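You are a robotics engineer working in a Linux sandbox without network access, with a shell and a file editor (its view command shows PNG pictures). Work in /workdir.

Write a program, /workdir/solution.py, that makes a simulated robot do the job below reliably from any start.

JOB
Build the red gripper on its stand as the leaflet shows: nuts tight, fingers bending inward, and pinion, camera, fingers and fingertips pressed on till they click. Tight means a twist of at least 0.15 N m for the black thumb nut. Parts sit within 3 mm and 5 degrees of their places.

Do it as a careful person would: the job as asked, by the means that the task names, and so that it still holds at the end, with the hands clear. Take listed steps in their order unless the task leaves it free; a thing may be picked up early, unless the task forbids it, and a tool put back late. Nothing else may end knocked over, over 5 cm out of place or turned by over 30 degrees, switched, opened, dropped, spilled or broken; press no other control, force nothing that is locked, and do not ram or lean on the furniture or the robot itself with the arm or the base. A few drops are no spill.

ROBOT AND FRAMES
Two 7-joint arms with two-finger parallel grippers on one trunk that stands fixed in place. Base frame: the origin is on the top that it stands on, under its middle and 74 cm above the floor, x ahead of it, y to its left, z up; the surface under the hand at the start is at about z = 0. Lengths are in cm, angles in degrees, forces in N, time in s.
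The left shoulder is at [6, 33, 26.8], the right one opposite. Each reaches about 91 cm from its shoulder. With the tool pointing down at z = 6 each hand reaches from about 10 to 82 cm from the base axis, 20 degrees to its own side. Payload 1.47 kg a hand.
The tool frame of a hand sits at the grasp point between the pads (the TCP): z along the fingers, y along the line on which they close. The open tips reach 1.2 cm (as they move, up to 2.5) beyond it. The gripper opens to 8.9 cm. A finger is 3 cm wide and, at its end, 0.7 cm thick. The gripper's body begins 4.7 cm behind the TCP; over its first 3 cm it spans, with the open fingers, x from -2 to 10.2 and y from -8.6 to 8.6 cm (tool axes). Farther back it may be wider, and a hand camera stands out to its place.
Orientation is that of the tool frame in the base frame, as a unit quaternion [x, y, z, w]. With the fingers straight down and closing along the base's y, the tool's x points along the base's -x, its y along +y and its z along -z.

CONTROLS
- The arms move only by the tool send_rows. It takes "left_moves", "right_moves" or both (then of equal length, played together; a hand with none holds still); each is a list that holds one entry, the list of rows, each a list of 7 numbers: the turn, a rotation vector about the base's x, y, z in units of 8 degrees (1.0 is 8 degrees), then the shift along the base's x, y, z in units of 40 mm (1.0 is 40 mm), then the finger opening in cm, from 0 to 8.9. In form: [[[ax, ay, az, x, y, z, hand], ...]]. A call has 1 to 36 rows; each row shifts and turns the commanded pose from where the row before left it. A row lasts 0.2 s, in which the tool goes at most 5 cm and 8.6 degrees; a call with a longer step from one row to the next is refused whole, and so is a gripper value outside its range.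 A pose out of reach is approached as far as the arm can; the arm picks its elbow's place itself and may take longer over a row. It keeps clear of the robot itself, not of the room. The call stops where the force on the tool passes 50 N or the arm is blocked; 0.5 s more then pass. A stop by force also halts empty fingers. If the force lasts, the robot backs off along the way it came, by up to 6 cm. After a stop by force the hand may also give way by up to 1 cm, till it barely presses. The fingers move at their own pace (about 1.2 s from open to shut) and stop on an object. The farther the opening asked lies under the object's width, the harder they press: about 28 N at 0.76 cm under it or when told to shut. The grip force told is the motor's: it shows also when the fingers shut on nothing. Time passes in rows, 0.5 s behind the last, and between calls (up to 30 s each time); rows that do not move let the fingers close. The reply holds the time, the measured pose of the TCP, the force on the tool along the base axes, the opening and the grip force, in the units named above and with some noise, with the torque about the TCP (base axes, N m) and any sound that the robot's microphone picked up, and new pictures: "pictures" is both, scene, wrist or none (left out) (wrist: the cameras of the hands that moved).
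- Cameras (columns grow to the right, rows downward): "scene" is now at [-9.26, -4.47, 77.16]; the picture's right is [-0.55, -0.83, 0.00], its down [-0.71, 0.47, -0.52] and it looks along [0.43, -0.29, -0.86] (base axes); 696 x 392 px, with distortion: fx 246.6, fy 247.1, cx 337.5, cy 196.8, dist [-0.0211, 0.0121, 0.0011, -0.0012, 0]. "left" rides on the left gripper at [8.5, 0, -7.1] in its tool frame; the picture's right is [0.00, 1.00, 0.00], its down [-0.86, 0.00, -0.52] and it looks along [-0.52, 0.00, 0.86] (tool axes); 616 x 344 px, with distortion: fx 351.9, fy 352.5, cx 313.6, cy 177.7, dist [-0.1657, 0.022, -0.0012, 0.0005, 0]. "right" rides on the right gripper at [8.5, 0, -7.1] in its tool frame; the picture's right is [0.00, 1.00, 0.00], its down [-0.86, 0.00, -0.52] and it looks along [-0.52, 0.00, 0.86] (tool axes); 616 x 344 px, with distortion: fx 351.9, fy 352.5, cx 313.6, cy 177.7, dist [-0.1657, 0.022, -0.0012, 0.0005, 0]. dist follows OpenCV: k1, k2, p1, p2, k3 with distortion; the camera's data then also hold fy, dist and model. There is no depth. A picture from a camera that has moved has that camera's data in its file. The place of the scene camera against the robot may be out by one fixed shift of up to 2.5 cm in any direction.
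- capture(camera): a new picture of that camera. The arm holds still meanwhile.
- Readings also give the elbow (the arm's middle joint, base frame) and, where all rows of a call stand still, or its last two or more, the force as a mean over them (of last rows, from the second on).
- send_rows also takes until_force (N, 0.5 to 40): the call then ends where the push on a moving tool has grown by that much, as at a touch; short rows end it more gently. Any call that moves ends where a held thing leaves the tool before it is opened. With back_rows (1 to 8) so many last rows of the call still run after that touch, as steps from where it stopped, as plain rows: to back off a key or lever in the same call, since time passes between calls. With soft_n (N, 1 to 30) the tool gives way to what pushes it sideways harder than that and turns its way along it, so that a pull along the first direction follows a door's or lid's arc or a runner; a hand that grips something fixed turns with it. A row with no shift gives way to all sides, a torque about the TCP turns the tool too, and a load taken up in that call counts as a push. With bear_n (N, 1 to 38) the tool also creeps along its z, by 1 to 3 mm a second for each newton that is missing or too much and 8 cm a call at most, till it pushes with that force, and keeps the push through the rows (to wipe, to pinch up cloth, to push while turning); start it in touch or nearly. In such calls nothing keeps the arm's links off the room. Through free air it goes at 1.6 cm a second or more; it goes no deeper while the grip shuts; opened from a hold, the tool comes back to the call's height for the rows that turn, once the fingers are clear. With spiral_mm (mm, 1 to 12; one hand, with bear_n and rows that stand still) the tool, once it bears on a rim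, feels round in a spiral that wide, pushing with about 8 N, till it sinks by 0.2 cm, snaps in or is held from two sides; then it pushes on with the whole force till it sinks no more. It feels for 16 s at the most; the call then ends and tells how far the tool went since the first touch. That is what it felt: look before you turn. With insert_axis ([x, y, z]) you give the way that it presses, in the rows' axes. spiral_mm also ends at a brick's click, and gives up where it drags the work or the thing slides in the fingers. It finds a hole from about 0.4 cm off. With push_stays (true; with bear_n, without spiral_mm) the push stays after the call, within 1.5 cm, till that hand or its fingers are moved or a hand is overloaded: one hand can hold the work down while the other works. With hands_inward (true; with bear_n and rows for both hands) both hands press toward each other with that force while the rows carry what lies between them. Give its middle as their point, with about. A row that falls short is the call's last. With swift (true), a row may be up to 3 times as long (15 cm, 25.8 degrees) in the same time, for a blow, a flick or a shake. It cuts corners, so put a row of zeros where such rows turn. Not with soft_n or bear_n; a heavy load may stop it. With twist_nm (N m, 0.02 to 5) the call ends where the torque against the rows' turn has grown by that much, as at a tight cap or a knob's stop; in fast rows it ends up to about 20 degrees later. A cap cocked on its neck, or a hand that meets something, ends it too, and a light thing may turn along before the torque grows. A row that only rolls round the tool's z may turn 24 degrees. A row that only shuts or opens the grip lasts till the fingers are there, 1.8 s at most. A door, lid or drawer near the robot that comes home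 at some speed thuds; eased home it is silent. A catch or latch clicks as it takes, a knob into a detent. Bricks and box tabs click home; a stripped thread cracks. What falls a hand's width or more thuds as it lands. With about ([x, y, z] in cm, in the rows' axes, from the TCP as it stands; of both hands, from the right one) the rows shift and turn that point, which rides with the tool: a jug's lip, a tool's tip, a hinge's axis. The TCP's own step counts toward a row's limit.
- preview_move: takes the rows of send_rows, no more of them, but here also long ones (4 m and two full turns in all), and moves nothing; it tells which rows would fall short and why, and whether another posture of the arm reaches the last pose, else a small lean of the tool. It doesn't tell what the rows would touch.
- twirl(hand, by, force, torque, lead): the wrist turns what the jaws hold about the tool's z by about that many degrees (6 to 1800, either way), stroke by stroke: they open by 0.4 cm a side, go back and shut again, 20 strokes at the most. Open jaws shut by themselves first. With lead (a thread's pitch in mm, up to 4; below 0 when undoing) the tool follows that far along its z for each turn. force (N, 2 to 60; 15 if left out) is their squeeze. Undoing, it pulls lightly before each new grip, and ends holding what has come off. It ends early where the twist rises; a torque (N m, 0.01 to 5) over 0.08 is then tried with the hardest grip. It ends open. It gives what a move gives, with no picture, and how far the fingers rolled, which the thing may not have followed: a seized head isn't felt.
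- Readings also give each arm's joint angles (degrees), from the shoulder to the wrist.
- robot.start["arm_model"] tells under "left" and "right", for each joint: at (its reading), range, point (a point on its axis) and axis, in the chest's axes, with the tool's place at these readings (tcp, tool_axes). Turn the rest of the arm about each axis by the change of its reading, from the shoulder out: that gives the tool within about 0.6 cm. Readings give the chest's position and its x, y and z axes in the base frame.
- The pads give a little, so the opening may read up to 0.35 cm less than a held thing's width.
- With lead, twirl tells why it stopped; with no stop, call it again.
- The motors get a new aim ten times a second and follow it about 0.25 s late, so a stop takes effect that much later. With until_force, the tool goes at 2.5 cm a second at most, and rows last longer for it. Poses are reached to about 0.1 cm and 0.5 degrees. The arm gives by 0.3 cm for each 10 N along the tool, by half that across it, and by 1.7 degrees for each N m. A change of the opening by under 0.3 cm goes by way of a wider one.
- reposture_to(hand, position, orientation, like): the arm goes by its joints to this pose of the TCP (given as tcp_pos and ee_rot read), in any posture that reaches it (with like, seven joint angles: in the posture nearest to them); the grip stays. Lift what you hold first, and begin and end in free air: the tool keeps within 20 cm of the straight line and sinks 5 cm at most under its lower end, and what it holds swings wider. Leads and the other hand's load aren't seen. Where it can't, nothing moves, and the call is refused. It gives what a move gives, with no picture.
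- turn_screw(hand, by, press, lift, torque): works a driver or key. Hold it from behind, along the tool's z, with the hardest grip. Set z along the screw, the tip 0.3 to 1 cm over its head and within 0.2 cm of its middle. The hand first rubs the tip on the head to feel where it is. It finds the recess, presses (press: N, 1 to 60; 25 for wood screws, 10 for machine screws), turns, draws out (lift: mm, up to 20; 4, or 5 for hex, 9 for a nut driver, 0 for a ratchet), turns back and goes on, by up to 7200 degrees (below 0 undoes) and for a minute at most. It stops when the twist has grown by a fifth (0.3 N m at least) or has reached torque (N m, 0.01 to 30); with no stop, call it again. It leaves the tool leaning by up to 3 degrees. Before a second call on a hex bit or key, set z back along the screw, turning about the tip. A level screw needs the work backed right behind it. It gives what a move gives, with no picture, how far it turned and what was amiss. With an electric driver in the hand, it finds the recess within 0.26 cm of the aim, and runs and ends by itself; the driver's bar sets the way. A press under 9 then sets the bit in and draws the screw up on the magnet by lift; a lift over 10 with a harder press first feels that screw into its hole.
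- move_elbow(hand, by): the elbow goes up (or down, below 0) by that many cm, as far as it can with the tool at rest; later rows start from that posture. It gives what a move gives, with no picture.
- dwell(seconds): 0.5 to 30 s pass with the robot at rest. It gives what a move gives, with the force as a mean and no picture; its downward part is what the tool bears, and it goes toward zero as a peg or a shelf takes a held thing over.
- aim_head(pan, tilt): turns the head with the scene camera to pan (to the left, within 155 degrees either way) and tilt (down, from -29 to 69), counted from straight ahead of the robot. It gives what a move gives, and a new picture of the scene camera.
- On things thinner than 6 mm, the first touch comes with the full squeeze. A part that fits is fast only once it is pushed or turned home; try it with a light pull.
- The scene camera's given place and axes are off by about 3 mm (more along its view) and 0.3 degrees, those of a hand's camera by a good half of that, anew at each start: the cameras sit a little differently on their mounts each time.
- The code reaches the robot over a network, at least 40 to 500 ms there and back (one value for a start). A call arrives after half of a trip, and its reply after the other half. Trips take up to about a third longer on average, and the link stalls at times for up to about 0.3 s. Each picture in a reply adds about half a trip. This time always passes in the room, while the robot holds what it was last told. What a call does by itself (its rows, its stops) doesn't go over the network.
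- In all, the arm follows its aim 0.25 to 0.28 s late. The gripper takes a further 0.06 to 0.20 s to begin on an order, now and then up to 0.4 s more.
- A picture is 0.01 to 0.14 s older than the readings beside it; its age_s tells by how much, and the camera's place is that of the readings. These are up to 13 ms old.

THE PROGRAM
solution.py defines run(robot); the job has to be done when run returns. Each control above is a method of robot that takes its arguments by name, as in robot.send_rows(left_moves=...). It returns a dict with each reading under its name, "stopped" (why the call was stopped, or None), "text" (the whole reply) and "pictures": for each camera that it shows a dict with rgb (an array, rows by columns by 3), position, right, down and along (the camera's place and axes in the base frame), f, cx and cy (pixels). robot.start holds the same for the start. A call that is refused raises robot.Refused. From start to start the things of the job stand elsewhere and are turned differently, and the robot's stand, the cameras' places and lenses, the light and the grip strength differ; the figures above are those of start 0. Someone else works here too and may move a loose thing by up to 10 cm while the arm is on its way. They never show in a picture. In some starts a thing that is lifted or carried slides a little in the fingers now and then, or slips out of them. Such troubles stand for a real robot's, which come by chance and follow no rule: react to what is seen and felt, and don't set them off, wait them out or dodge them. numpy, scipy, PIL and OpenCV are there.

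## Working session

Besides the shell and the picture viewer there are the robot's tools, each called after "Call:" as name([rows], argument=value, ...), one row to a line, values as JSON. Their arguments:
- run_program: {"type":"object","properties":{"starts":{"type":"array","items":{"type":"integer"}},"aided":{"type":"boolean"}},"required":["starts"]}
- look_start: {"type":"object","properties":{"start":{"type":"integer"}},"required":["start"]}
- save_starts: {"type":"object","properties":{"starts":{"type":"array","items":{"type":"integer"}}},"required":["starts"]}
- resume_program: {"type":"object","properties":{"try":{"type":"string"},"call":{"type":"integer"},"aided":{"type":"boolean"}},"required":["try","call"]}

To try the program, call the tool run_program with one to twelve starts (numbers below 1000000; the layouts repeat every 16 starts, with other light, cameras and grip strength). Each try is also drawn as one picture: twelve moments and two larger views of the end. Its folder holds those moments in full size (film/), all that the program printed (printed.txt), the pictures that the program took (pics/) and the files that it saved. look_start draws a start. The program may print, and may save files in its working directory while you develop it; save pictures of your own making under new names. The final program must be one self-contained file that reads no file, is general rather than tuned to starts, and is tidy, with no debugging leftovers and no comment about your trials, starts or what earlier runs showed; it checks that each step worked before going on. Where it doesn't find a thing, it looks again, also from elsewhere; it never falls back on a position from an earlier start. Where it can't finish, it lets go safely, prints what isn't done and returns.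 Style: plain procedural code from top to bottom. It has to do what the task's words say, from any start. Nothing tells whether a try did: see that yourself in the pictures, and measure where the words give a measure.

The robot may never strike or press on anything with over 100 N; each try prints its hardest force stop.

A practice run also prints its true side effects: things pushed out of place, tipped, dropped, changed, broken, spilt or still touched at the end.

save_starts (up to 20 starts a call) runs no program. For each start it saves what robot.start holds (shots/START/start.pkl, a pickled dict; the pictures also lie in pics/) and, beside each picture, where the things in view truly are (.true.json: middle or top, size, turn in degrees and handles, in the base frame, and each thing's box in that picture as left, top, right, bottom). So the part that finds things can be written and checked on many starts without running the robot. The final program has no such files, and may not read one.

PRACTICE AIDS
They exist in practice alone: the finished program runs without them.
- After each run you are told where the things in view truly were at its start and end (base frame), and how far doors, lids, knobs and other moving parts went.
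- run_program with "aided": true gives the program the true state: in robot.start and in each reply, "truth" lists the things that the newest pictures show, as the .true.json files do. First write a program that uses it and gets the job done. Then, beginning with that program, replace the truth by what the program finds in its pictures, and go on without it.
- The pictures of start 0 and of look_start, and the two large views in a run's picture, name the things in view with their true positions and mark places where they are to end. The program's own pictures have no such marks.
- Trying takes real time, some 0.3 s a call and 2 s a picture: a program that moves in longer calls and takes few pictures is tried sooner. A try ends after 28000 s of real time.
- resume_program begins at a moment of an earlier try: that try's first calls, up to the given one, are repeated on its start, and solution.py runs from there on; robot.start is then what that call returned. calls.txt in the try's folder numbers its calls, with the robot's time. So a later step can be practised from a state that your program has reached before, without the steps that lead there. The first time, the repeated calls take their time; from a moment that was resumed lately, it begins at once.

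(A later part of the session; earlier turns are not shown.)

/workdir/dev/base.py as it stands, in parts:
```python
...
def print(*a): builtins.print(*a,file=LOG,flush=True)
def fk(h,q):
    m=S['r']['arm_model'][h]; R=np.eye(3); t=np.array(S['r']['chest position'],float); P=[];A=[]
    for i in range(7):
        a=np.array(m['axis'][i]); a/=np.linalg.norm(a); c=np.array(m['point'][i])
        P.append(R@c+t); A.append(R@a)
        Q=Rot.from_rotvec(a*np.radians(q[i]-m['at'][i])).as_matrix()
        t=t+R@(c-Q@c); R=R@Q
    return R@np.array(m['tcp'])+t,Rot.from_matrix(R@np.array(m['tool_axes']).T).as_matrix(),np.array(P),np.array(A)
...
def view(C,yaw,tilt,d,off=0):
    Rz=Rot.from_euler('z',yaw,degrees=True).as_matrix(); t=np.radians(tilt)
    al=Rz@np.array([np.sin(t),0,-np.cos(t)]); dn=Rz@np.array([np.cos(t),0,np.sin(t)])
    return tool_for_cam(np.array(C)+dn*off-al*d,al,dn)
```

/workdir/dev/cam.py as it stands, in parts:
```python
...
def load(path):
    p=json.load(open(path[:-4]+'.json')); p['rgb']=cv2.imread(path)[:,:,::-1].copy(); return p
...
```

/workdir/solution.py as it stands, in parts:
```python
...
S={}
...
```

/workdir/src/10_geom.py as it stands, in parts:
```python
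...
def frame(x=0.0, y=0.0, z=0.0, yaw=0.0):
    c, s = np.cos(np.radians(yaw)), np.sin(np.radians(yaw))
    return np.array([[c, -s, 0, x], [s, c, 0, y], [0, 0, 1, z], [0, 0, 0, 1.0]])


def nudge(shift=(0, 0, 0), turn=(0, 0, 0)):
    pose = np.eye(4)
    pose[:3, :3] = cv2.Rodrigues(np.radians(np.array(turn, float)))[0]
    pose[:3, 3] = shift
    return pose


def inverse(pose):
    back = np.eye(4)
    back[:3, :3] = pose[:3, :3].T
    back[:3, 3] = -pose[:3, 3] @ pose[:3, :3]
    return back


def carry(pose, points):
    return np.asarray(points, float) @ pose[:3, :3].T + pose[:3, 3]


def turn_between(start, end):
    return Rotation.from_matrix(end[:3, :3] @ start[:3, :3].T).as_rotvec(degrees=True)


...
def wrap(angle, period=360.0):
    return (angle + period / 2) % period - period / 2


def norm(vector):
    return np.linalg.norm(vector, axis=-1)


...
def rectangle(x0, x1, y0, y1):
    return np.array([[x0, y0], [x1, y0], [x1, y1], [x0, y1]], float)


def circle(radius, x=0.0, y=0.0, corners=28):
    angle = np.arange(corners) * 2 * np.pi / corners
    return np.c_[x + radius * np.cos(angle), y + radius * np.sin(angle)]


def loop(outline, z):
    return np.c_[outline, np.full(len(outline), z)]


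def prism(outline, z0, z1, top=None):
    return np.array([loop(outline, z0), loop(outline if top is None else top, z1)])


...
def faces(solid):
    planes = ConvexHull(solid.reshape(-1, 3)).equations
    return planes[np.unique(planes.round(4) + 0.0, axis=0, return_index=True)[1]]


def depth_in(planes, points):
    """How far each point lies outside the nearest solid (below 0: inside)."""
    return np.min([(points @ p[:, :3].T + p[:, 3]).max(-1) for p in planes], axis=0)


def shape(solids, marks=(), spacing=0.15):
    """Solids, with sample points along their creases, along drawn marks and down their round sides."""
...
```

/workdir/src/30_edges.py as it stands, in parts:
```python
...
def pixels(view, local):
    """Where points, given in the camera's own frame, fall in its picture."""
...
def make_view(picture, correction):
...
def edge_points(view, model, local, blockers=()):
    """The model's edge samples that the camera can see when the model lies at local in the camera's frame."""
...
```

View /workdir/v/a.png

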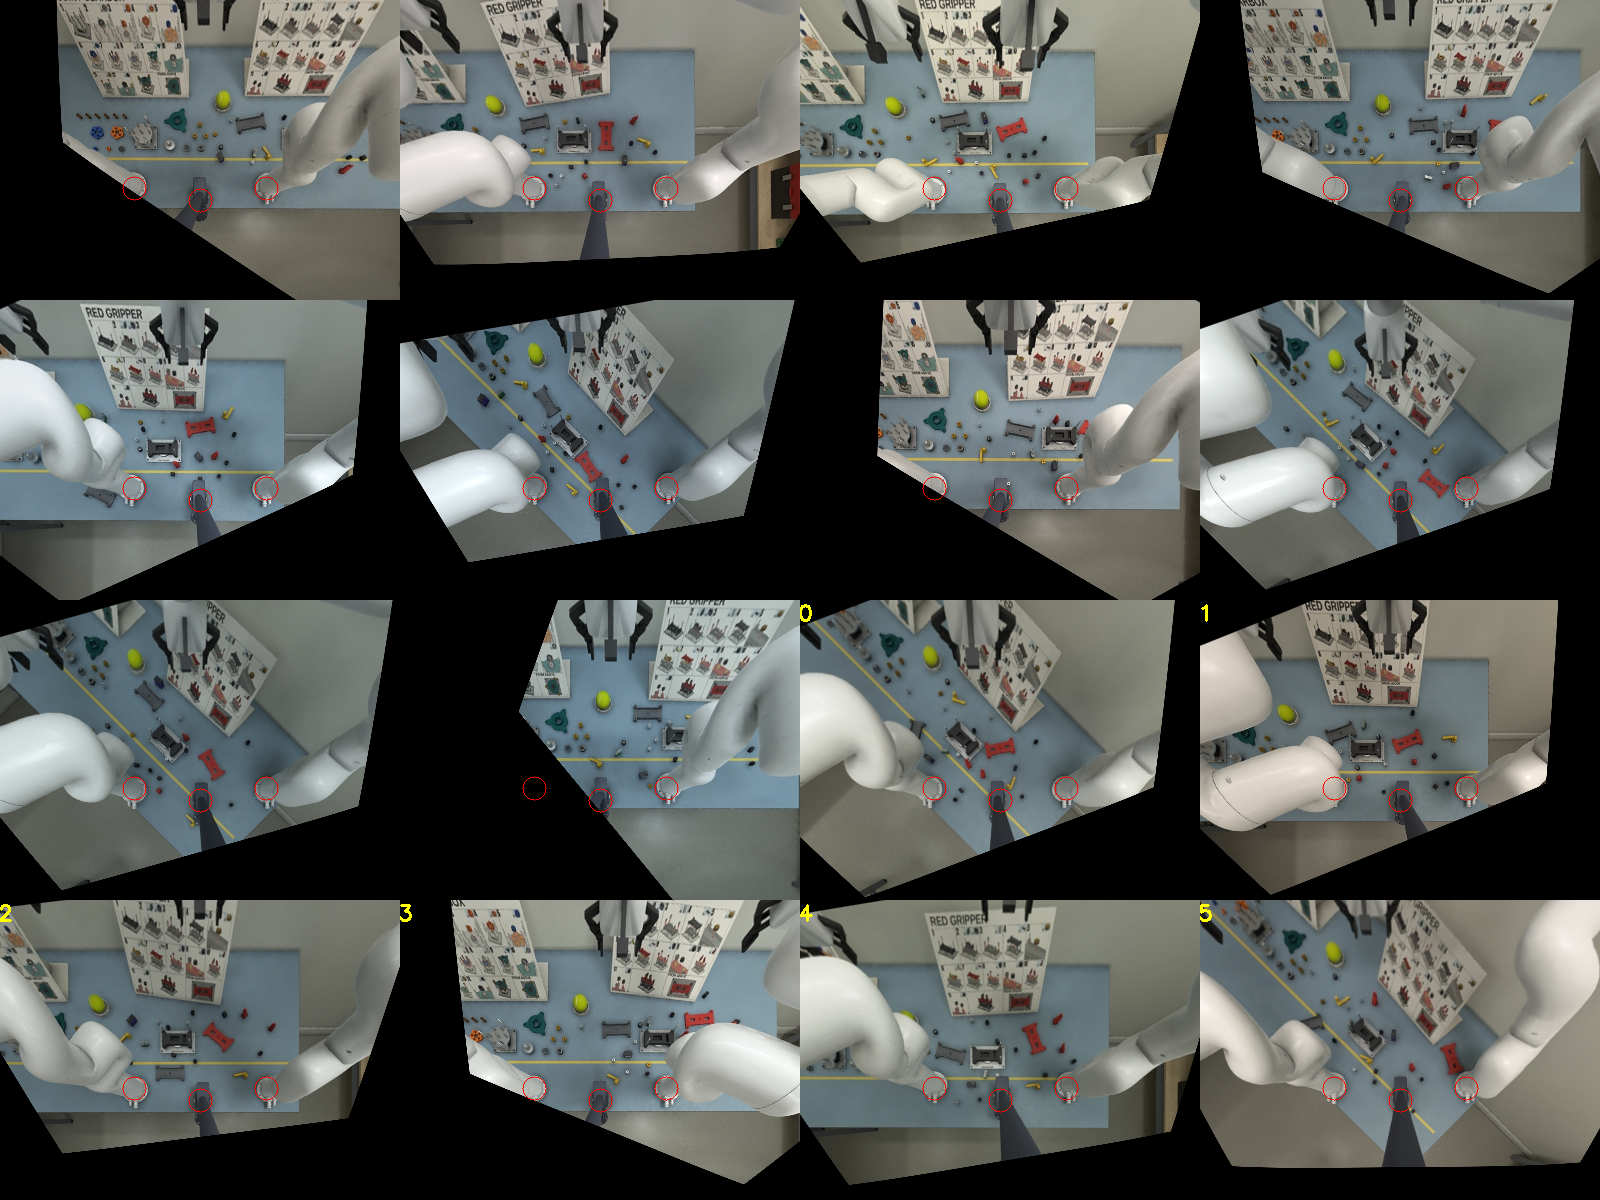

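```bash
cd /workdir
cat > src/20_models.py <<'E'
# ---------------------------------------------------------------- the kit, measured in cm

STUDS = [(-6.2, 3.1), (6.2, 3.1), (-6.2, -3.1), (6.2, -3.1)]
HOUSING_TOP, DECK_BOTTOM, DECK_FLOOR, COVER_BOTTOM, COVER_TOP, STUD_TOP = 3.72, 5.92, 6.52, 7.52, 8.32, 9.5


def eared_plate(z0, z1):
    ear = np.array([[4.6, -2.5], [5.7, -3.9], [6.6, -3.9], [7, -3.5], [7, 3.5], [6.6, 3.9], [5.7, 3.9], [4.6, 2.5]])
    return [box(-4.65, 4.65, -2.5, 2.5, z0, z1), prism(ear, z0, z1), prism(-ear, z0, z1)]


def tube(radius, height, bore):
    return shape([prism(circle(radius), 0, height)], [loop(circle(bore, corners=12), z) for z in (0, height)])


STAND = shape(
    [box(-8.45, 8.45, -5.47, 5.47, 0, 0.68), prism(circle(3.13), 0.68, 1.33)] + eared_plate(1.96, HOUSING_TOP)
    + [prism(circle(0.24, x, y, 12), HOUSING_TOP, STUD_TOP) for x, y in STUDS]
    + [prism(circle(0.39, x, y, 12), 0.68, 1.0) for x in (-7.7, 7.7) for y in (-4.7, 4.7)],
    [loop(rectangle(-3.07, 1.07, -1.17, 1.17), HOUSING_TOP), loop(rectangle(2.93, 4.27, -1.77, 1.77), HOUSING_TOP)],
    0.25)
LEAFLET = shape([prism(rectangle(-21, 21, 0, 29.7), 0, 25.7, rectangle(-21, 21, 14.8, 14.9))], spacing=1.0)
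SHAPES = {
    "driver": shape([box(-0.58, 0.58, -1.68, 1.68, 0, 3.16)],
                    [loop(rectangle(-0.58, 0.58, -1.68, 1.68), z) for z in (0.47, 2.23)]),
    "servo": shape([box(-1.98, 1.98, -1.08, 1.08, 0, 3.36), prism(circle(0.3, 1, 0, 12), 3.36, 5.0)],
                   [loop(rectangle(-1.98, 1.98, -1.08, 1.08), z) for z in (0.66, 2.56)]),
    "sleeve": tube(0.69, 2.19, 0.33),
    "deck": shape(eared_plate(0, 0.6) + [prism(circle(0.73, x, y, 20), 0.6, 1.58) for x, y in STUDS]
                  + [prism(side * rectangle(-5.2, 5.2, 2.17, 2.5), 0.6, 1.56) for side in (1, -1)],
                  [loop(circle(0.3, x, y, 12), z) for x, y in STUDS for z in (0, 1.58)]
                  + [loop(circle(0.49, corners=16), z) for z in (0, 0.6)], 0.25),
    "pinion": tube(0.96, 0.86, 0.32),
    "slider": shape([box(-1.0, 0.9, -2.1, 0.8, 0, 0.86), box(0.85, 5.5, -2.1, -0.96, 0, 0.86),
                     box(-0.59, 0.59, -0.59, 0.59, 0.86, 3.02)]),
    "cover": shape(eared_plate(0, 0.79) + [prism(circle(0.39, corners=16), 0.79, 1.43)],
                   [loop(circle(0.31, x, y, 12), z) for x, y in STUDS for z in (0, 0.79)]
                   + [loop(side * rectangle(2.35, 4.65, -0.7, 0.7), z) for side in (1, -1) for z in (0, 0.79)], 0.25),
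    "nut": shape([prism(circle(0.56), 0, 0.81), prism(circle(1.0), 0.81, 1.96)],
                 [loop(circle(0.33, corners=12), z) for z in (0, 1.96)]),
    "camera": shape([prism(circle(1.07), 0, 1.32), prism(circle(1.07), 1.32, 1.53, circle(0.93))],
                    [loop(circle(0.57, corners=20), 1.53), loop(circle(0.38, corners=12), 1.53)]),
    "finger": shape([box(-1.08, 1.08, -1.08, 1.08, 0, 1.77),
                     prism(rectangle(-1.08, 0.96, -1.08, 1.08), 1.77, 4.37, rectangle(0.54, 1.67, -0.85, 0.85)),
                     box(0.72, 1.5, -0.68, 0.68, 4.37, 5.7)]),
    "fingertip": shape([box(-0.74, 0.74, -1.03, 1.03, 0, 1.98)]),
}


E
cat > src/40_kin.py <<'E'
# ---------------------------------------------------------------- the robot's body and the room for it

SHOULDERS = {"left": np.array([6.0, 33.0]), "right": np.array([6.0, -33.0])}
OTHER = {"left": "right", "right": "left"}
DOWN = np.diag([-1.0, 1.0, -1.0, 1.0])
MOUNT = nudge((8.5, 0, -7.1), (0, -31.07, 0)) @ frame(yaw=90)
WIDE = 8.9


def tip_reach(opening):
    """How far the fingertips stand out beyond the TCP; the fingers swing on 5.5 cm links."""
    return np.sqrt(5.5 ** 2 - (opening / 2 - 0.9) ** 2) - 2.98


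def finger_solids(opening):
    y, tip = opening / 2, tip_reach(opening)
    return [faces(prism(side * outline, z0, z1)) for side in (1, -1) for outline, z0, z1 in (
        (rectangle(-1.6, 1.6, y, y + 0.7), tip - 4.1, tip), (rectangle(-0.9, 0.9, y, y + 1.25), tip - 4.1, tip - 0.9),
        (rectangle(-1.6, 1.6, y, y + 2.5), -7, tip - 3.7))]


def hand_balls(opening):
    """The hand as balls (x, y, z, radius) in the tool frame."""
    y, tip = opening / 2, tip_reach(opening)
    elbow = np.array([np.interp(opening, [0, 2, 5, WIDE], [4.4, 5.3, 6.5, 7.8]),
                      np.interp(opening, [0, 2, 5, WIDE], [-4.1, -4.4, -5.0, -6.7])])
    half = [(x, y + 0.32, tip - up, 0.32) for x in (-1.25, -0.62, 0, 0.62, 1.25) for up in (0.32, 0.9, 1.6, 2.4, 3.2)]
    half += [(x, y + 0.6, tip - up, 0.6) for x in (-0.35, 0.35) for up in (1.5, 2.3, 3.1)]
    half += [(x, y + 1.0, tip - 4.4, 0.85) for x in (-0.75, 0.75)]
    half += [(0, *(elbow + share * ([y + 1.1, tip - 4.4] - elbow)), 0.95) for share in (0, 0.3, 0.6)]
    half += [(x, side, -6.0, 1.45) for x in (-0.9, 0.6, 2.2) for side in (0, 2, 4)]
    half += [(0.2, 1.8, z, 3.8) for z in (-8.5, -11.5, -14.5)]
    half = np.array(half)
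    boom = [(9.4, 0, -8.3, 2.2), (7, 0, -10, 1.2), (5, 0, -11.2, 1.2), (-4.2, 0, -9, 2), (-4.2, 0, -11, 2)]
    return np.vstack([half, half * [1, -1, 1, 1], boom])


def trunk_solids():
    solids = [prism(circle(5.2, corners=16), 0, 5.5), box(-13, 6.2, -3.5, 3.5, 4, 10.5),
              prism(circle(1.9, -1, 0, 8), 10, 85, circle(1.9, -10.5, 0, 8))]
    for x, y in SHOULDERS.values():
        solids += [prism(circle(6.5, x, y, 16), 0, 1.2), prism(circle(4.9, x, y, 16), 0, 30),
                   box(x - 10, x, y - 3, y + 3, 0, 7)]
    return solids


def obstacle(solid, pose=np.eye(4)):
    corners = carry(pose, solid.reshape(-1, 3))
    return dict(planes=faces(corners), low=corners.min(0), high=corners.max(0))


def forward(w, hand, angles):
    """For rows of joint angles: the tool's poses, and a point on each joint's axis with that axis."""
    model = w.arm_model[hand]
    turns = np.radians(np.atleast_2d(angles) - model["at"])
    turned, shift = np.tile(np.eye(3), (len(turns), 1, 1)), np.tile(w.chest, (len(turns), 1))
    points, axes = [], []
    for point, axis, turn in zip(np.array(model["point"]), np.array(model["axis"]), turns.T):
        cross = np.cross(np.eye(3), axis / norm(axis))
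        points.append(turned @ point + shift)
        axes.append(turned @ axis)
        turned = turned @ (np.eye(3) + np.sin(turn)[:, None, None] * cross
                           + (1 - np.cos(turn))[:, None, None] * (cross @ cross))
        shift = points[-1] - turned @ point
    poses = np.tile(np.eye(4), (len(turns), 1, 1))
    poses[:, :3, :3] = turned @ np.array(model["tool_axes"]).T
    poses[:, :3, 3] = turned @ model["tcp"] + shift
    return poses, np.stack(points, 1), np.stack(axes, 1)


def postures(w, hand, poses, seed=None):
    """Joint angles with the elbow up for these tool poses, and how far each keeps off its limits (below 0: none)."""
    poses = np.array(poses).reshape(-1, 4, 4)
    side = 1 if hand == "right" else -1
    if seed is None:
        out = poses[:, :2, 3] - 20 * poses[:, :2, 2] - SHOULDERS[hand]
        bearing = np.degrees(np.arctan2(out[:, 1], out[:, 0]))
        yaw = np.degrees(np.arctan2(-poses[:, 0, 1], poses[:, 1, 1]))
        angles = np.tile([0.0, 5, 0, 120, 0, 55, 0], (len(poses), 1))
        angles[:, 0], angles[:, 6] = side * bearing, wrap(side * (bearing - yaw) - 180)
    else:
        angles = np.tile(np.array(seed, float), (len(poses), 1))
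    error = np.ones((len(poses), 6))
    for _ in range(30):
        live = np.flatnonzero(norm(error) > 0.02)
        if not len(live):
            break
        now, points, axes = forward(w, hand, angles[live])
        turn = Rotation.from_matrix(poses[live, :3, :3] @ now[:, :3, :3].transpose(0, 2, 1)).as_rotvec()
        error[live] = np.c_[poses[live, :3, 3] - now[:, :3, 3], 20 * turn]
        slopes = np.concatenate([np.cross(axes, now[:, None, :3, 3] - points), 20 * axes], 2)
        slopes[:, 2] = 0
        step = np.degrees(slopes @ np.linalg.solve(slopes.transpose(0, 2, 1) @ slopes + np.eye(6), error[live, :, None]))
        angles[live] += step[..., 0] / np.maximum(1, np.abs(step).max(1) / 25)
    if seed is None:
        angles[:, 6] = wrap(angles[:, 6])
    limits = np.array(w.arm_model[hand]["range"], float)
    limits[3, 0] = 20
    spare = np.minimum(angles - limits[:, 0], limits[:, 1] - angles).min(1)
    return angles, np.where(norm(error) < 0.1, spare, -99.0)


def arm_balls(w, hand, angles):
    poses, points, axes = forward(w, hand, angles)
    shoulder, elbow, wrist, flange = points[:, 1], points[:, 3], points[:, 5], points[:, 6]
    crook = wrist - axes[:, 4] * ((wrist - elbow) * axes[:, 4]).sum(1, keepdims=True)
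    balls = [(shoulder + share * (elbow - shoulder), 9.0) for share in (0.4, 0.7, 1)]
    balls += [(crook + share * (wrist - crook), 7.5) for share in (0, 0.25, 0.5, 0.75, 1)]
    balls += [(flange - back * poses[:, :3, 2], 5.0) for back in (3, 7, 11)]
    return poses, np.stack([np.c_[centre, np.full(len(centre), radius)] for centre, radius in balls], 1)


def gaps(balls, obstacles, cap=4.0):
    """For each row of balls, the least distance to the obstacles."""
    flat = balls.reshape(-1, 4)
    least = np.full(len(flat), cap)
    low, high = flat[:, :3] - flat[:, 3:] - cap, flat[:, :3] + flat[:, 3:] + cap
    lowest, highest = low.min(0), high.max(0)
    for thing in obstacles:
        if (lowest < thing["high"]).all() and (highest > thing["low"]).all():
            near = np.flatnonzero(((low < thing["high"]) & (high > thing["low"])).all(1))
            outside = norm(np.maximum(0, np.maximum(thing["low"] - flat[near, :3], flat[near, :3] - thing["high"])))
            distance = np.maximum(depth_in([thing["planes"]], flat[near, :3]), np.where(outside > 0, outside, -9))
            least[near] = np.minimum(least[near], distance - flat[near, 3])
    return least.reshape(balls.shape[:-1]).min(-1)


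def placed_balls(poses, balls):
    centres = np.einsum("nij,bj->nbi", poses[:, :3, :3], balls[:, :3]) + poses[:, None, :3, 3]
    return np.concatenate([centres, np.broadcast_to(balls[:, 3:], centres.shape[:2] + (1,))], 2)


def room_for_arm(w, hand, angles, obstacles):
    """The least distance from the arm's links to the obstacles, to the other arm and from the wrist to the shoulder."""
    balls = arm_balls(w, hand, angles)[1]
    other = arm_balls(w, OTHER[hand], w.read[OTHER[hand] + "_joint angles"])[1][0]
    between = norm(balls[:, :, None, :3] - other[:, :3]) - balls[:, :, None, 3] - other[:, 3]
    return np.minimum(gaps(balls[:, 1:], obstacles), between.min((1, 2)))


def room_for_hand(w, hand, poses, balls, obstacles):
    """The least distance from these balls of the hand to the obstacles and the other arm; the bench is a limit too."""
    placed = placed_balls(np.array(poses).reshape(-1, 4, 4), balls)
    pose, links = arm_balls(w, OTHER[hand], w.read[OTHER[hand] + "_joint angles"])
    other = np.vstack([links[0], np.r_[carry(pose[0], [2, 0, -7]), 11.0]])
    shoulders = np.array([[*xy, 26.8, 8.0] for xy in SHOULDERS.values()])
    least = gaps(placed, obstacles)
    big = placed[:, balls[:, 3] > 0.9]
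    for ball in np.vstack([other, shoulders]):
        least = np.minimum(least, (norm(big[..., :3] - ball[:3]) - big[..., 3] - ball[3]).min(1))
    return np.minimum(least, (big[..., 2] - big[..., 3]).min(1))


E
cat > dev/lib.py <<'E'
import glob,sys,pickle,types
sys.path.insert(0,'/workdir/dev')
for _f in sorted(glob.glob('/workdir/src/*.py')): exec(compile(open(_f).read(),_f,'exec'))
from cam import crop,grid,load
def fake(s):
    d=pickle.load(open(f'/workdir/shots/{s}/start.pkl','rb'))
    return types.SimpleNamespace(arm_model=d['arm_model'],chest=np.array(d['chest position']),read=d)
def draw(view,m,pose,im,M=None,col=(0,255,0),blockers=(),r=12):
    loc=inverse(view['pose'])@pose; idx=edge_points(view,m,loc,blockers); uv=pixels(view,carry(loc,m['points'][idx]))
    if M is not None: uv=uv@M[:,:2].T+M[:,2]
    for u in uv: cv2.circle(im,(int(u[0]*16),int(u[1]*16)),r,col,-1,cv2.LINE_AA,4)
    return im
E
time python3 - <<'E'
import sys; sys.path.insert(0,'dev')
from lib import *
import time
w=fake(1); print(MOUNT.round(3))
T=[obstacle(s) for s in trunk_solids()]
for z in (2.7,7,12,18):
  for tilt in (0,15,30,45):
    rs=np.arange(8,80,1.)
    P=[frame(6+r,-33,z,90)@nudge(turn=(tilt,0,0))@DOWN for r in rs]
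    P=[frame(6+r,-33,z-2.5)@nudge(turn=(0,tilt,0))@frame(0,0,2.5,180)@DOWN for r in rs]
    t=time.time(); q,sp=postures(w,'right',P); 
    c=room_for_hand(w,'right',P,hand_balls(3),T)
    ok=rs[(sp>2)&(c>0.3)]; print(z,tilt,ok.min(),ok.max(),len(ok),q[(sp>2)&(c>.3)][0].round(),round(time.time()-t,3))
P=[frame(6+r,-33,2.7,180)@DOWN for r in np.arange(8,24,2.)]
q,sp=postures(w,'right',P,[0,0,0,160,174,-20,170]); print(q.round(),sp,room_for_hand(w,'right',P,hand_balls(3),T))
E
```

```text
[[ 0.    -0.857 -0.516  8.5  ]
 [ 1.     0.     0.     0.   ]
 [ 0.    -0.516  0.857 -7.1  ]
 [ 0.     0.     0.     1.   ]]
2.7 0 23.0 72.0 50 [  0. -19.   0. 177.  -0.  22.   0.] 0.022
2.7 15 15.0 65.0 51 [  0. -25.   0. 178.   0.  41.   0.] 0.021
2.7 30 8.0 58.0 51 [  0. -21.   0. 178.   0.  53.   0.] 0.022Traceback (most recent call last):
  File "<stdin>", line 13, in <module>
    return umr_minimum(a, axis, None, out, keepdims, initial, where)
ValueError: zero-size array to reduction operation minimum which has no identity

real	0m1.145s
user	0m0.896s
sys	0m0.185s
```

```bash
cd /workdir; python3 - <<'E'
import sys; sys.path.insert(0,'dev')
from lib import *
w=fake(1)
T=[obstacle(s) for s in trunk_solids()]
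for z in (2.7,5,7,9,12,16,20,30,40):
    rs=np.arange(8,80,.5)
    P=[frame(6+r,-33,z,180)@DOWN for r in rs]
    q,sp=postures(w,'right',P); 
    c=room_for_hand(w,'right',P,hand_balls(3),T)
    ok=rs[(sp>2)&(c>0.3)]; print(z,ok.min(),ok.max(),len(ok),q[(sp>2)&(c>.3)][0].round())
P=[frame(6+r,-33,2.7,180)@DOWN for r in np.arange(8,24,2.)]
q,sp=postures(w,'right',P,[0,0,0,160,174,-20,170]); print(q.round(),sp,room_for_hand(w,'right',P,hand_balls(3),T))
for j3 in (30,60):
  P=[frame(6+r,-33,2.7,180)@DOWN for r in np.arange(8,24,2.)]
  q,sp=postures(w,'right',P,[-j3,-20,j3,170,20,20,0]); print(q.round(),sp,room_for_hand(w,'right',P,hand_balls(3),T))
E
```

```text
2.7 22.5 72.5 101 [  0. -20.   0. 178.  -0.  22.   0.]
5 22.0 72.5 102 [  0. -30.   0. 178.  -0.  32.   0.]
7 21.5 72.0 102 [  0. -38.   0. 178.  -0.  40.   0.]
9 20.5 72.0 104 [  0. -47.   0. 179.  -0.  48.   0.]
12 18.5 71.5 107 [  0. -61.   0. 178.  -0.  62.   0.]
16 14.5 71.0 114 [  0. -80.   0. 177.  -0.  83.   0.]
20 14.5 70.0 112 [  0. -78.   0. 170.  -0.  88.   0.]
30 8.0 66.0 117 [  0. -84.   0. 153.  -0. 111.   0.]
40 8.0 60.0 105 [  0. -71.   0. 132.  -0. 119.   0.]
[[  0. -19.   0. 177. 180. -22. 180.]
 [  0. -14.   0. 173. 180. -21. 180.]
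 [  0. -10.   0. 169. 180. -21. 180.]
 [  0.  -6.   0. 165. 180. -21. 180.]
 [  0.  -3.   0. 161. 180. -22. 180.]
 [  0.   0.   0. 157. 180. -22. 180.]
 [  0.   3.   0. 153. 180. -23. 180.]
 [  0.   6.   0. 149. 180. -24. 180.]] [-5.10147322 -5.0743684  -5.05669267 -5.04360367 -5.03454045 -5.0287051
 -5.02532153 -5.02372223] [-3.07886381 -1.1         0.9         2.9         4.          4.
  4.          4.        ]
[[  10. -119.   30.  204.   28.  103.   -1.]
 [   3.  -92.   30.  199.   32.   79.   -6.]
 [   8. -105.   30.  203.   29.   87.   -3.]
 [  -2.  -67.   30.  196.   35.   54.  -12.]
 [  -9.  -48.   30.  190.   36.   39.  -16.]
 [ -13.  -37.   30.  186.   34.   32.  -18.]
 [ -17.  -29.   30.  182.   32.   28.  -18.]
 [ -20.  -23.   30.  178.   28.   25.  -17.]] [-99.         -99.         -99.         -14.56173957  -9.04350892
  -4.65574698  -0.71696203   2.99453548] [-3.07886381 -1.1         0.9         2.9         4.          4.
  4.          4.        ]
[[  18. -107.   60.  205.   63.   98.   -2.]
 [  17. -104.   60.  205.   62.   94.   -3.]
 [  11.  -99.   60.  202.   59.   89.   -7.]
 [ -11.  -72.   60.  193.   65.   65.  -24.]
 [ -24.  -57.   60.  187.   64.   54.  -32.]
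 [ -32.  -47.   60.  183.   62.   46.  -35.]
 [ -37.  -39.   60.  179.   59.   39.  -36.]
 [ -42.  -32.   60.  175.   54.   34.  -34.]] [-99.         -99.         -99.         -12.06315207  -6.1533688
  -1.66519115   2.19879487   5.67804639] [-3.07886381 -1.1         0.9         2.9         4.          4.
  4.          4.        ]
```

```bash
cd /workdir; python3 - <<'E'
s=open('src/40_kin.py').read()
s=s.replace('''def postures(w, hand, poses, seed=None):
    """Joint angles with the elbow up for these tool poses, and how far each keeps off its limits (below 0: none)."""''','''def postures(w, hand, poses, style=STYLES[0], seed=None):
    """Joint angles for these tool poses, and how far each set keeps off the limits (below 0: out of reach)."""''')
s=s.replace('''        angles = np.tile([0.0, 5, 0, 120, 0, 55, 0], (len(poses), 1))
        angles[:, 0], angles[:, 6] = side * bearing, wrap(side * (bearing - yaw) - 180)
''','''        angles = np.tile(np.array(style, float), (len(poses), 1))
        angles[:, 0] += side * bearing
        angles[:, 6] += side * (bearing - yaw)
''')
s=s.replace('''        angles[:, 6] = wrap(angles[:, 6])
''','''        angles[:, [0, 6]] = wrap(angles[:, [0, 6]])
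''')
s=s.replace('''WIDE = 8.9
''','''WIDE = 8.9
# Ways to hold the arm: elbow up; elbow to either side; wrist turned over, which reaches close to the shoulder.
STYLES = [(0, 5, 0, 120, 0, 55, 180), (-30, -15, 45, 160, 40, 35, 155), (30, -15, -45, 160, -40, 35, 205),
          (-20, -5, 35, 160, -150, -25, 0), (20, -5, -35, 160, 150, -25, 0)]
''')
open('src/40_kin.py','w').write(s)
E
cat > src/45_move.py <<'E'
# ---------------------------------------------------------------- moving and looking

def order(w, name, **arguments):
    reply = getattr(w.robot, name)(**arguments)
    w.read.update(reply)
    return reply


def tool(w, hand):
    pose = np.eye(4)
    pose[:3, :3] = Rotation.from_quat(w.read[hand + "_ee_rot"]).as_matrix()
    pose[:3, 3] = w.read[hand + "_tcp_pos"]
    return pose


def joints(w, hand):
    return np.array(w.read[hand + "_joint angles"], float)


def opening_of(w, hand):
    return w.read[hand + "_gripper_width"]


def raised(pose, height):
    return frame(z=height) @ pose


def play(w, hand, shares, goal, **options):
    """Sends rows that each cover a share of the straight way from the commanded pose to the goal."""
    start = w.aim[hand]
    shift, turn = goal[:3, 3] - start[:3, 3], turn_between(start, goal)
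    rows = [[*map(float, turn * share / 8), *map(float, shift * share / 4), float(w.grip[hand])] for share in shares]
    reply = order(w, "send_rows", **{hand + "_moves": [rows]}, **options)
    w.aim[hand] = tool(w, hand) if "bear_n" in options else goal
    if reply["stopped"]:
        done = np.clip((tool(w, hand)[:3, 3] - start[:3, 3]) @ shift / max(shift @ shift, 1e-9), 0, 1)
        w.aim[hand] = nudge(start[:3, 3] + done * shift, done * turn) @ nudge(-start[:3, 3]) @ start
    return reply


def glide(w, hand, goal, pace=2.0, rest=0, **options):
    """A straight move of at most pace cm a row that eases in and out."""
    length = max(norm(goal[:3, 3] - w.aim[hand][:3, 3]), norm(turn_between(w.aim[hand], goal)) / 2.5)
    count = int(np.clip(np.ceil(length / pace * 1.6), 2, 36 - rest))
    shares = np.diff(np.cos(np.linspace(np.pi, 0, count + 1))) / 2
    return play(w, hand, list(shares) + [0] * rest, goal, **options)


def set_grip(w, hand, opening, **options):
    w.grip[hand] = float(np.clip(opening, 0, WIDE))
    return play(w, hand, [0], w.aim[hand], **options)


def jump(w, hand, pose, angles):
    """One move by the joints; False if the robot refuses it or stops short."""
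    try:
        reply = order(w, "reposture_to", hand=hand, position=list(map(float, pose[:3, 3])),
                      orientation=list(map(float, Rotation.from_matrix(pose[:3, :3]).as_quat())),
                      like=list(map(float, angles)))
    except w.robot.Refused:
        return False
    w.aim[hand] = tool(w, hand) if reply["stopped"] else pose
    return not reply["stopped"]


def look(w, hand):
    view = make_view(order(w, "capture", camera=hand)["pictures"][hand], w.correction[hand])
    if hand in OTHER:
        view["hand"], view["opening"] = hand, opening_of(w, hand)
        view["blockers"] = [(finger_solids(view["opening"]), inverse(MOUNT @ w.correction[hand]))]
    return view


E
cat > dev/x1.py <<'E'
import types,pickle
LOG=open('log.txt','w')
def log(*a): print(*a,file=LOG,flush=True)
def run(robot):
    w=types.SimpleNamespace(robot=robot,read=dict(robot.start),arm_model=robot.start['arm_model'],chest=np.array(robot.start['chest position']))
    w.aim={h:tool(w,h) for h in OTHER}; w.grip={h:WIDE for h in OTHER}
    w.correction={'left':nudge([-.145,.046,.091],[-.324,-.169,-.078]),'right':nudge([.039,.16,.099],[-.411,.099,-.119]),'scene':np.eye(4)}
    def to(h,p): return jump(w,h,p,postures(w,h,p)[0][0])
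    to('left',frame(0,62,35,-90)@DOWN)
    h='right'; S=frame(29.26,12.1,0,-90)
    def rep(tag,pic=True):
        t=tool(w,h); a=w.aim[h]; s=''
        if pic:
            v=look(w,h); B=inverse(v['pose'])
            n,su=fit([(v,STAND,())],lambda n,k:B@frame(*n[:3])@S@frame(yaw=n[3]),np.zeros(4),[1,1,1,5],(4,3,2,1.5,1.5)); s=f'true-read {-n.round(3)} {su:.2f}'
        log(tag,(t[:3,3]-a[:3,3]).round(2),turn_between(a,t).round(2),s,w.read['time'],joints(w,h)[2])
    P=frame(29.26,12.1,16,-180)@DOWN
    to(h,raised(P,6)); rep('jump',False)
    set_grip(w,h,2)
    glide(w,h,P); rep('glide2')
    for k in range(2):
        glide(w,h,raised(P,5)); rep('up',False); glide(w,h,P,1,rest=2); rep('glide1+rest')
    for k in range(2):
        glide(w,h,raised(P,5)); to(h,P); rep('jump down')
    rng=np.random.default_rng(0)
    for mode in ('glide','slow','jump','wiggle'):
        for k in range(6):
            d=rng.normal(0,.1,2); G=frame(d[0],d[1],0)@P
            if mode=='glide': glide(w,h,G)
            if mode=='slow': play(w,h,[1/8]*8,G)
            if mode=='jump': jump(w,h,G,joints(w,h))
            if mode=='wiggle': glide(w,h,raised(G,1)); glide(w,h,G,.2)
            rep(f'{mode} {d.round(2)}')
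    for pace in (.1,.3):
        for k in range(6):
            play(w,h,[1/3]*3,raised(w.aim[h],-3*pace*(1 if pace<.2 else -1)),until_force=5); rep(f'desc {pace}')
    for st in STYLES[1:]:
        G=frame(24,-33,12,180)@DOWN; q,sp=postures(w,h,G,st); log(q.round(),sp)
        to(h,raised(G,15))
        if sp[0]>0:
            log(jump(w,h,G,q[0]),joints(w,h)); rep('style',False); glide(w,h,raised(G,-6)); rep('style down',False); log(joints(w,h)); glide(w,h,G)
E
cat src/*.py dev/x1.py > solution.py
```

```text
(no output)
```

Call:
run_program(starts=[1])

```text
start 1: the program ran to its end; ended at 129 s after 111 calls; force stops 0; side effects: none; picture: runs/008_start1/film.png
truly, at the start (base frame, cm): servo motor middle [19.5, -12.6, 2.5], turned 179.0 degrees; spacer sleeve middle [7.4, 20.4, 1.1], turned 151.0 degrees; spacer sleeve middle [12.1, 18.1, 1.1], turned -71.0 degrees; spacer sleeve middle [30.7, 26.1, 1.1], turned -50.0 degrees; guide deck middle [38.4, 31.5, 0.8], turned -80.0 degrees; slotted cover middle [32.1, -3.8, 0.7], turned 179.0 degrees; toothed slider middle [24.4, 29.9, 1.6], turned 94.0 degrees; toothed slider middle [28.6, -22.1, 1.6], turned 70.0 degrees; black thumb nut middle [12.5, 23.5, 1.0], turned -150.0 degrees; black thumb nut middle [28.0, -16.0, 1.0], turned 85.0 degrees; black thumb nut middle [19.1, 6.0, 1.0], turned -164.0 degrees; black thumb nut middle [23.5, -27.6, 1.0], turned -173.0 degrees; brass pinion middle [39.1, 16.6, 0.5], turned 148.0 degrees; gripper finger middle [11.9, 6.8, 2.9], turned -147.0 degrees; rubber fingertip middle [16.7, 13.5, 1.0], turned -179.0 degrees; gripper finger middle [38.7, -17.1, 2.9], turned -127.0 degrees
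truly, at the end (base frame, cm): servo motor middle [19.5, -12.6, 2.5], turned 179.0 degrees; motor driver middle [20.9, 35.7, 1.6], turned -88.0 degrees; spacer sleeve middle [7.4, 20.4, 1.1], turned 151.0 degrees; spacer sleeve middle [12.1, 18.1, 1.1], turned -71.0 degrees; spacer sleeve middle [30.7, 26.1, 1.1], turned -50.0 degrees; spacer sleeve middle [19.4, 39.7, 1.1], turned 90.0 degrees; guide deck middle [38.4, 31.5, 0.8], turned -80.0 degrees; slotted cover middle [32.1, -3.8, 0.7], turned 179.0 degrees; toothed slider middle [24.4, 29.9, 1.6], turned 94.0 degrees; toothed slider middle [28.6, -22.1, 1.6], turned 70.0 degrees; black thumb nut middle [12.5, 23.5, 1.0], turned -150.0 degrees; black thumb nut middle [28.0, -16.0, 1.0], turned 85.0 degrees; black thumb nut middle [19.1, 6.0, 1.0], turned -164.0 degrees; black thumb nut middle [23.5, -27.6, 1.0], turned -173.0 degrees; brass pinion middle [39.1, 16.6, 0.5], turned 148.0 degrees; gripper finger middle [11.9, 6.8, 2.9], turned -147.0 degrees
```

```bash
cd /workdir; cat runs/008*/log.txt
```

```text
jump [ 0.   -0.02 -0.01] [-0.    0.23  0.11]  8.5 8.3
glide2 [ 0.   -0.04  0.07] [-0.    0.23  0.11] true-read [ 0.094 -0.044 -0.122 -0.017] 0.76 12.0 1.4
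up [0.06 0.08 0.14] [0.11 0.23 0.23]  13.6 1.8
glide1+rest [ 0.02 -0.03  0.07] [-0.    0.23  0.23] true-read [ 0.086 -0.036 -0.134 -0.012] 0.77 16.2 2.1
up [-0.03  0.13 -0.02] [-0.    0.23  0.11]  17.8 2.6
glide1+rest [ 0.06 -0.04  0.04] [-0.    0.23  0.11] true-read [ 0.062 -0.048 -0.143 -0.004] 0.77 20.4 2.8
jump down [ 0.04 -0.03 -0.01] [-0.    0.23  0.11] true-read [ 0.058 -0.06  -0.146 -0.025] 0.76 23.2 3.5
jump down [ 0.04  0.02 -0.03] [-0.    0.23  0.11] true-read [ 0.074 -0.036 -0.071 -0.028] 0.76 25.8 4.2
glide [ 0.01 -0.01] [ 0.01  0.03 -0.03] [-0.    0.23  0.11] true-read [ 0.066 -0.054 -0.116 -0.024] 0.76 27.0 4.2
glide [0.06 0.01] [-0.04  0.01 -0.03] [-0.    0.23  0.11] true-read [ 0.064 -0.053 -0.112 -0.029] 0.76 28.2 4.2
glide [-0.05  0.04] [-0.04 -0.06  0.05] [-0.    0.23  0.11] true-read [ 0.09  -0.049 -0.118 -0.012] 0.75 29.4 4.2
glide [0.13 0.09] [-0.04  0.02  0.03] [-0.    0.23  0.11] true-read [ 0.059 -0.039 -0.119  0.014] 0.76 30.6 4.2
glide [-0.07 -0.13] [0.02 0.07 0.11] [-0.    0.23  0.11] true-read [ 0.068 -0.039 -0.108 -0.006] 0.77 31.9 4.2
glide [-0.06  0.  ] [-0.1   0.03  0.1 ] [-0.    0.23  0.23] true-read [ 0.073 -0.027 -0.111  0.024] 0.76 33.1 4.3
slow [-0.23 -0.02] [ 0.1   0.04 -0.04] [-0.    0.23  0.11] true-read [ 0.071 -0.053 -0.133 -0.002] 0.75 35.5 4.3
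slow [-0.12 -0.07] [-0.12 -0.03 -0.01] [-0.    0.23  0.11] true-read [ 0.068 -0.027 -0.109  0.01 ] 0.74 37.9 4.3
slow [-0.05 -0.03] [-0.08 -0.05 -0.06] [-0.    0.23  0.11] true-read [ 0.067 -0.041 -0.12  -0.   ] 0.76 40.3 4.3
slow [0.04 0.1 ] [ 0.03  0.02 -0.07] [-0.    0.23  0.11] true-read [ 0.05  -0.03  -0.144  0.002] 0.76 42.8 4.3
slow [-0.01  0.14] [-0.1   0.07  0.04] [-0.    0.23  0.11] true-read [ 0.09  -0.026 -0.12   0.001] 0.75 45.2 4.4
slow [-0.07  0.04] [-0.11  0.05  0.13] [-0.    0.23  0.11] true-read [ 0.078 -0.041 -0.134  0.008] 0.75 47.6 4.4
jump [0.09 0.01] [-0.01  0.01 -0.01] [-0.    0.23  0.11] true-read [ 0.072 -0.045 -0.133  0.017] 0.75 48.7 4.3
jump [-0.07 -0.09] [ 0.04 -0.01  0.02] [-0.    0.23  0.11] true-read [ 0.064 -0.043 -0.123 -0.009] 0.77 49.7 4.3
jump [-0.05  0.02] [ 0.03 -0.03 -0.01] [-0.    0.23  0.23] true-read [ 0.053 -0.045 -0.122 -0.012] 0.76 50.8 4.4
jump [-0.1  -0.02] [-0.04  0.03 -0.02] [-0.    0.23  0.23] true-read [ 0.079 -0.045 -0.139 -0.02 ] 0.76 51.9 4.4
jump [-0.02  0.05] [ 0.01 -0.04 -0.02] [-0.    0.23  0.11] true-read [ 0.073 -0.024 -0.104 -0.007] 0.76 52.9 4.4
jump [0.02 0.04] [-0.04 -0.02 -0.03] [-0.    0.23  0.11] true-read [ 0.071 -0.031 -0.101 -0.015] 0.76 53.9 4.4
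wiggle [-0.07 -0.01] [ 0.02 -0.01  0.01] [-0.    0.23  0.11] true-read [ 0.075 -0.039 -0.104 -0.001] 0.76 57.3 4.5
wiggle [0.08 0.15] [ 0.05 -0.01  0.1 ] [-0.    0.23  0.11] true-read [ 0.066 -0.035 -0.137  0.024] 0.77 60.8 4.6
wiggle [-0.13  0.15] [ 0.04 -0.01  0.07] [-0.    0.23  0.11] true-read [ 0.076 -0.042 -0.121 -0.013] 0.76 64.2 4.8
wiggle [0.13 0.08] [ 0.05  0.   -0.07] [-0.    0.23  0.11] true-read [ 0.084 -0.019 -0.121 -0.011] 0.77 67.7 4.8
wiggle [ 0.03 -0.03] [ 0.03  0.06 -0.03] [-0.    0.23  0.11] true-read [ 0.089 -0.049 -0.11  -0.014] 0.75 71.1 5.0
wiggle [0.15 0.2 ] [ 0.02 -0.01 -0.02] [-0.    0.23  0.11] true-read [ 0.077 -0.037 -0.133 -0.002] 0.76 74.6 5.1
desc 0.1 [ 0.05  0.01 -0.04] [-0.    0.23  0.23] true-read [ 0.039 -0.022 -0.103 -0.011] 0.76 76.0 5.1
desc 0.1 [ 0.12 -0.09  0.01] [-0.    0.23  0.11] true-read [ 0.076 -0.034 -0.109  0.005] 0.78 77.4 5.1
desc 0.1 [-0.1   0.06 -0.01] [-0.    0.23  0.23] true-read [ 0.054 -0.038 -0.133  0.004] 0.75 78.8 5.2
desc 0.1 [ 0.01  0.06 -0.06] [-0.    0.23  0.11] true-read [ 0.062 -0.025 -0.121 -0.022] 0.77 80.2 5.2
desc 0.1 [-0.01  0.05  0.02] [-0.    0.23  0.11] true-read [ 0.07  -0.046 -0.124 -0.006] 0.75 81.6 5.2
desc 0.1 [ 0.03 -0.02 -0.05] [-0.    0.23  0.11] true-read [ 0.051 -0.048 -0.142 -0.003] 0.76 83.1 5.2
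desc 0.3 [-0.03 -0.04 -0.02] [-0.    0.23  0.23] true-read [ 0.038 -0.051 -0.124  0.029] 0.76 84.5 5.2
desc 0.3 [ 0.1  -0.04  0.05] [-0.    0.23  0.11] true-read [ 0.078 -0.06  -0.098  0.032] 0.76 85.9 5.3
desc 0.3 [-0.04  0.08  0.04] [-0.    0.23  0.23] true-read [ 0.085 -0.05  -0.108  0.009] 0.77 87.3 5.4
desc 0.3 [ 0.05 -0.01  0.06] [0.11 0.23 0.11] true-read [ 0.092 -0.045 -0.086  0.018] 0.76 88.8 5.4
desc 0.3 [0.04 0.06 0.08] [-0.    0.23  0.11] true-read [ 0.099 -0.038 -0.082  0.01 ] 0.77 90.2 5.5
desc 0.3 [-0.01 -0.02  0.  ] [-0.    0.23  0.11] true-read [ 0.097 -0.051 -0.104 -0.018] 0.77 91.6 5.6
[[-39. -78.  45. 176.  44.  81. -36.]] [5.18074428]
False [ 0.000e+00 -6.390e+01 -1.000e-01  1.547e+02  0.000e+00  8.910e+01
  1.000e-01]
style [-0.03 -0.04  0.01] [ 0.11 -0.11 -0.23]  94.0 -0.1
style down [-0.02  0.1  -0.01] [ 0.    0.11 -0.11]  98.5 -60.8
[ 36.7 -69.5 -60.8 181.  -61.   69.1  37.8]
[[ 39. -78. -45. 176. -44.  81.  36.]] [5.17240848]
True [ 36.2 -75.9 -42.4 176.2 -41.8  78.7  33.6]
style [ 0.02  0.04 -0.02] [0. 0. 0.]  103.4 -42.4
style down [-0.14 -0.05 -0.1 ] [ 0.11 -0.   -0.11]  105.1 -62.7
[ 37.  -71.6 -62.7 181.1 -62.9  71.   38.1]
[[ -45.  -22.   35.  155. -162.  -45.  155.]] [12.77693374]
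True [ -47.7  -22.9   36.6  154.8 -160.9  -45.4  153.1]
style [ 0.04 -0.01 -0.03] [-0.   -0.11 -0.11]  113.3 36.6
style down [-0.07  0.06 -0.07] [-0.   -0.11 -0.11]  114.9 57.2
[ -68.   -15.7   57.2  158.8 -154.8  -32.3  146.7]
[[  45.  -22.  -35.  155.  162.  -45. -155.]] [12.78113206]
True [  47.4  -23.   -36.   155.   160.9  -45.4 -152.7]
style [-0.04  0.05 -0.03] [-0.23 -0.23  0.  ]  126.0 -36.0
style down [ 0.04  0.01 -0.02] [-0.34 -0.23  0.  ]  127.6 -57.1
[  68.4  -15.5  -57.1  158.6  154.7  -32.4 -146. ]
```

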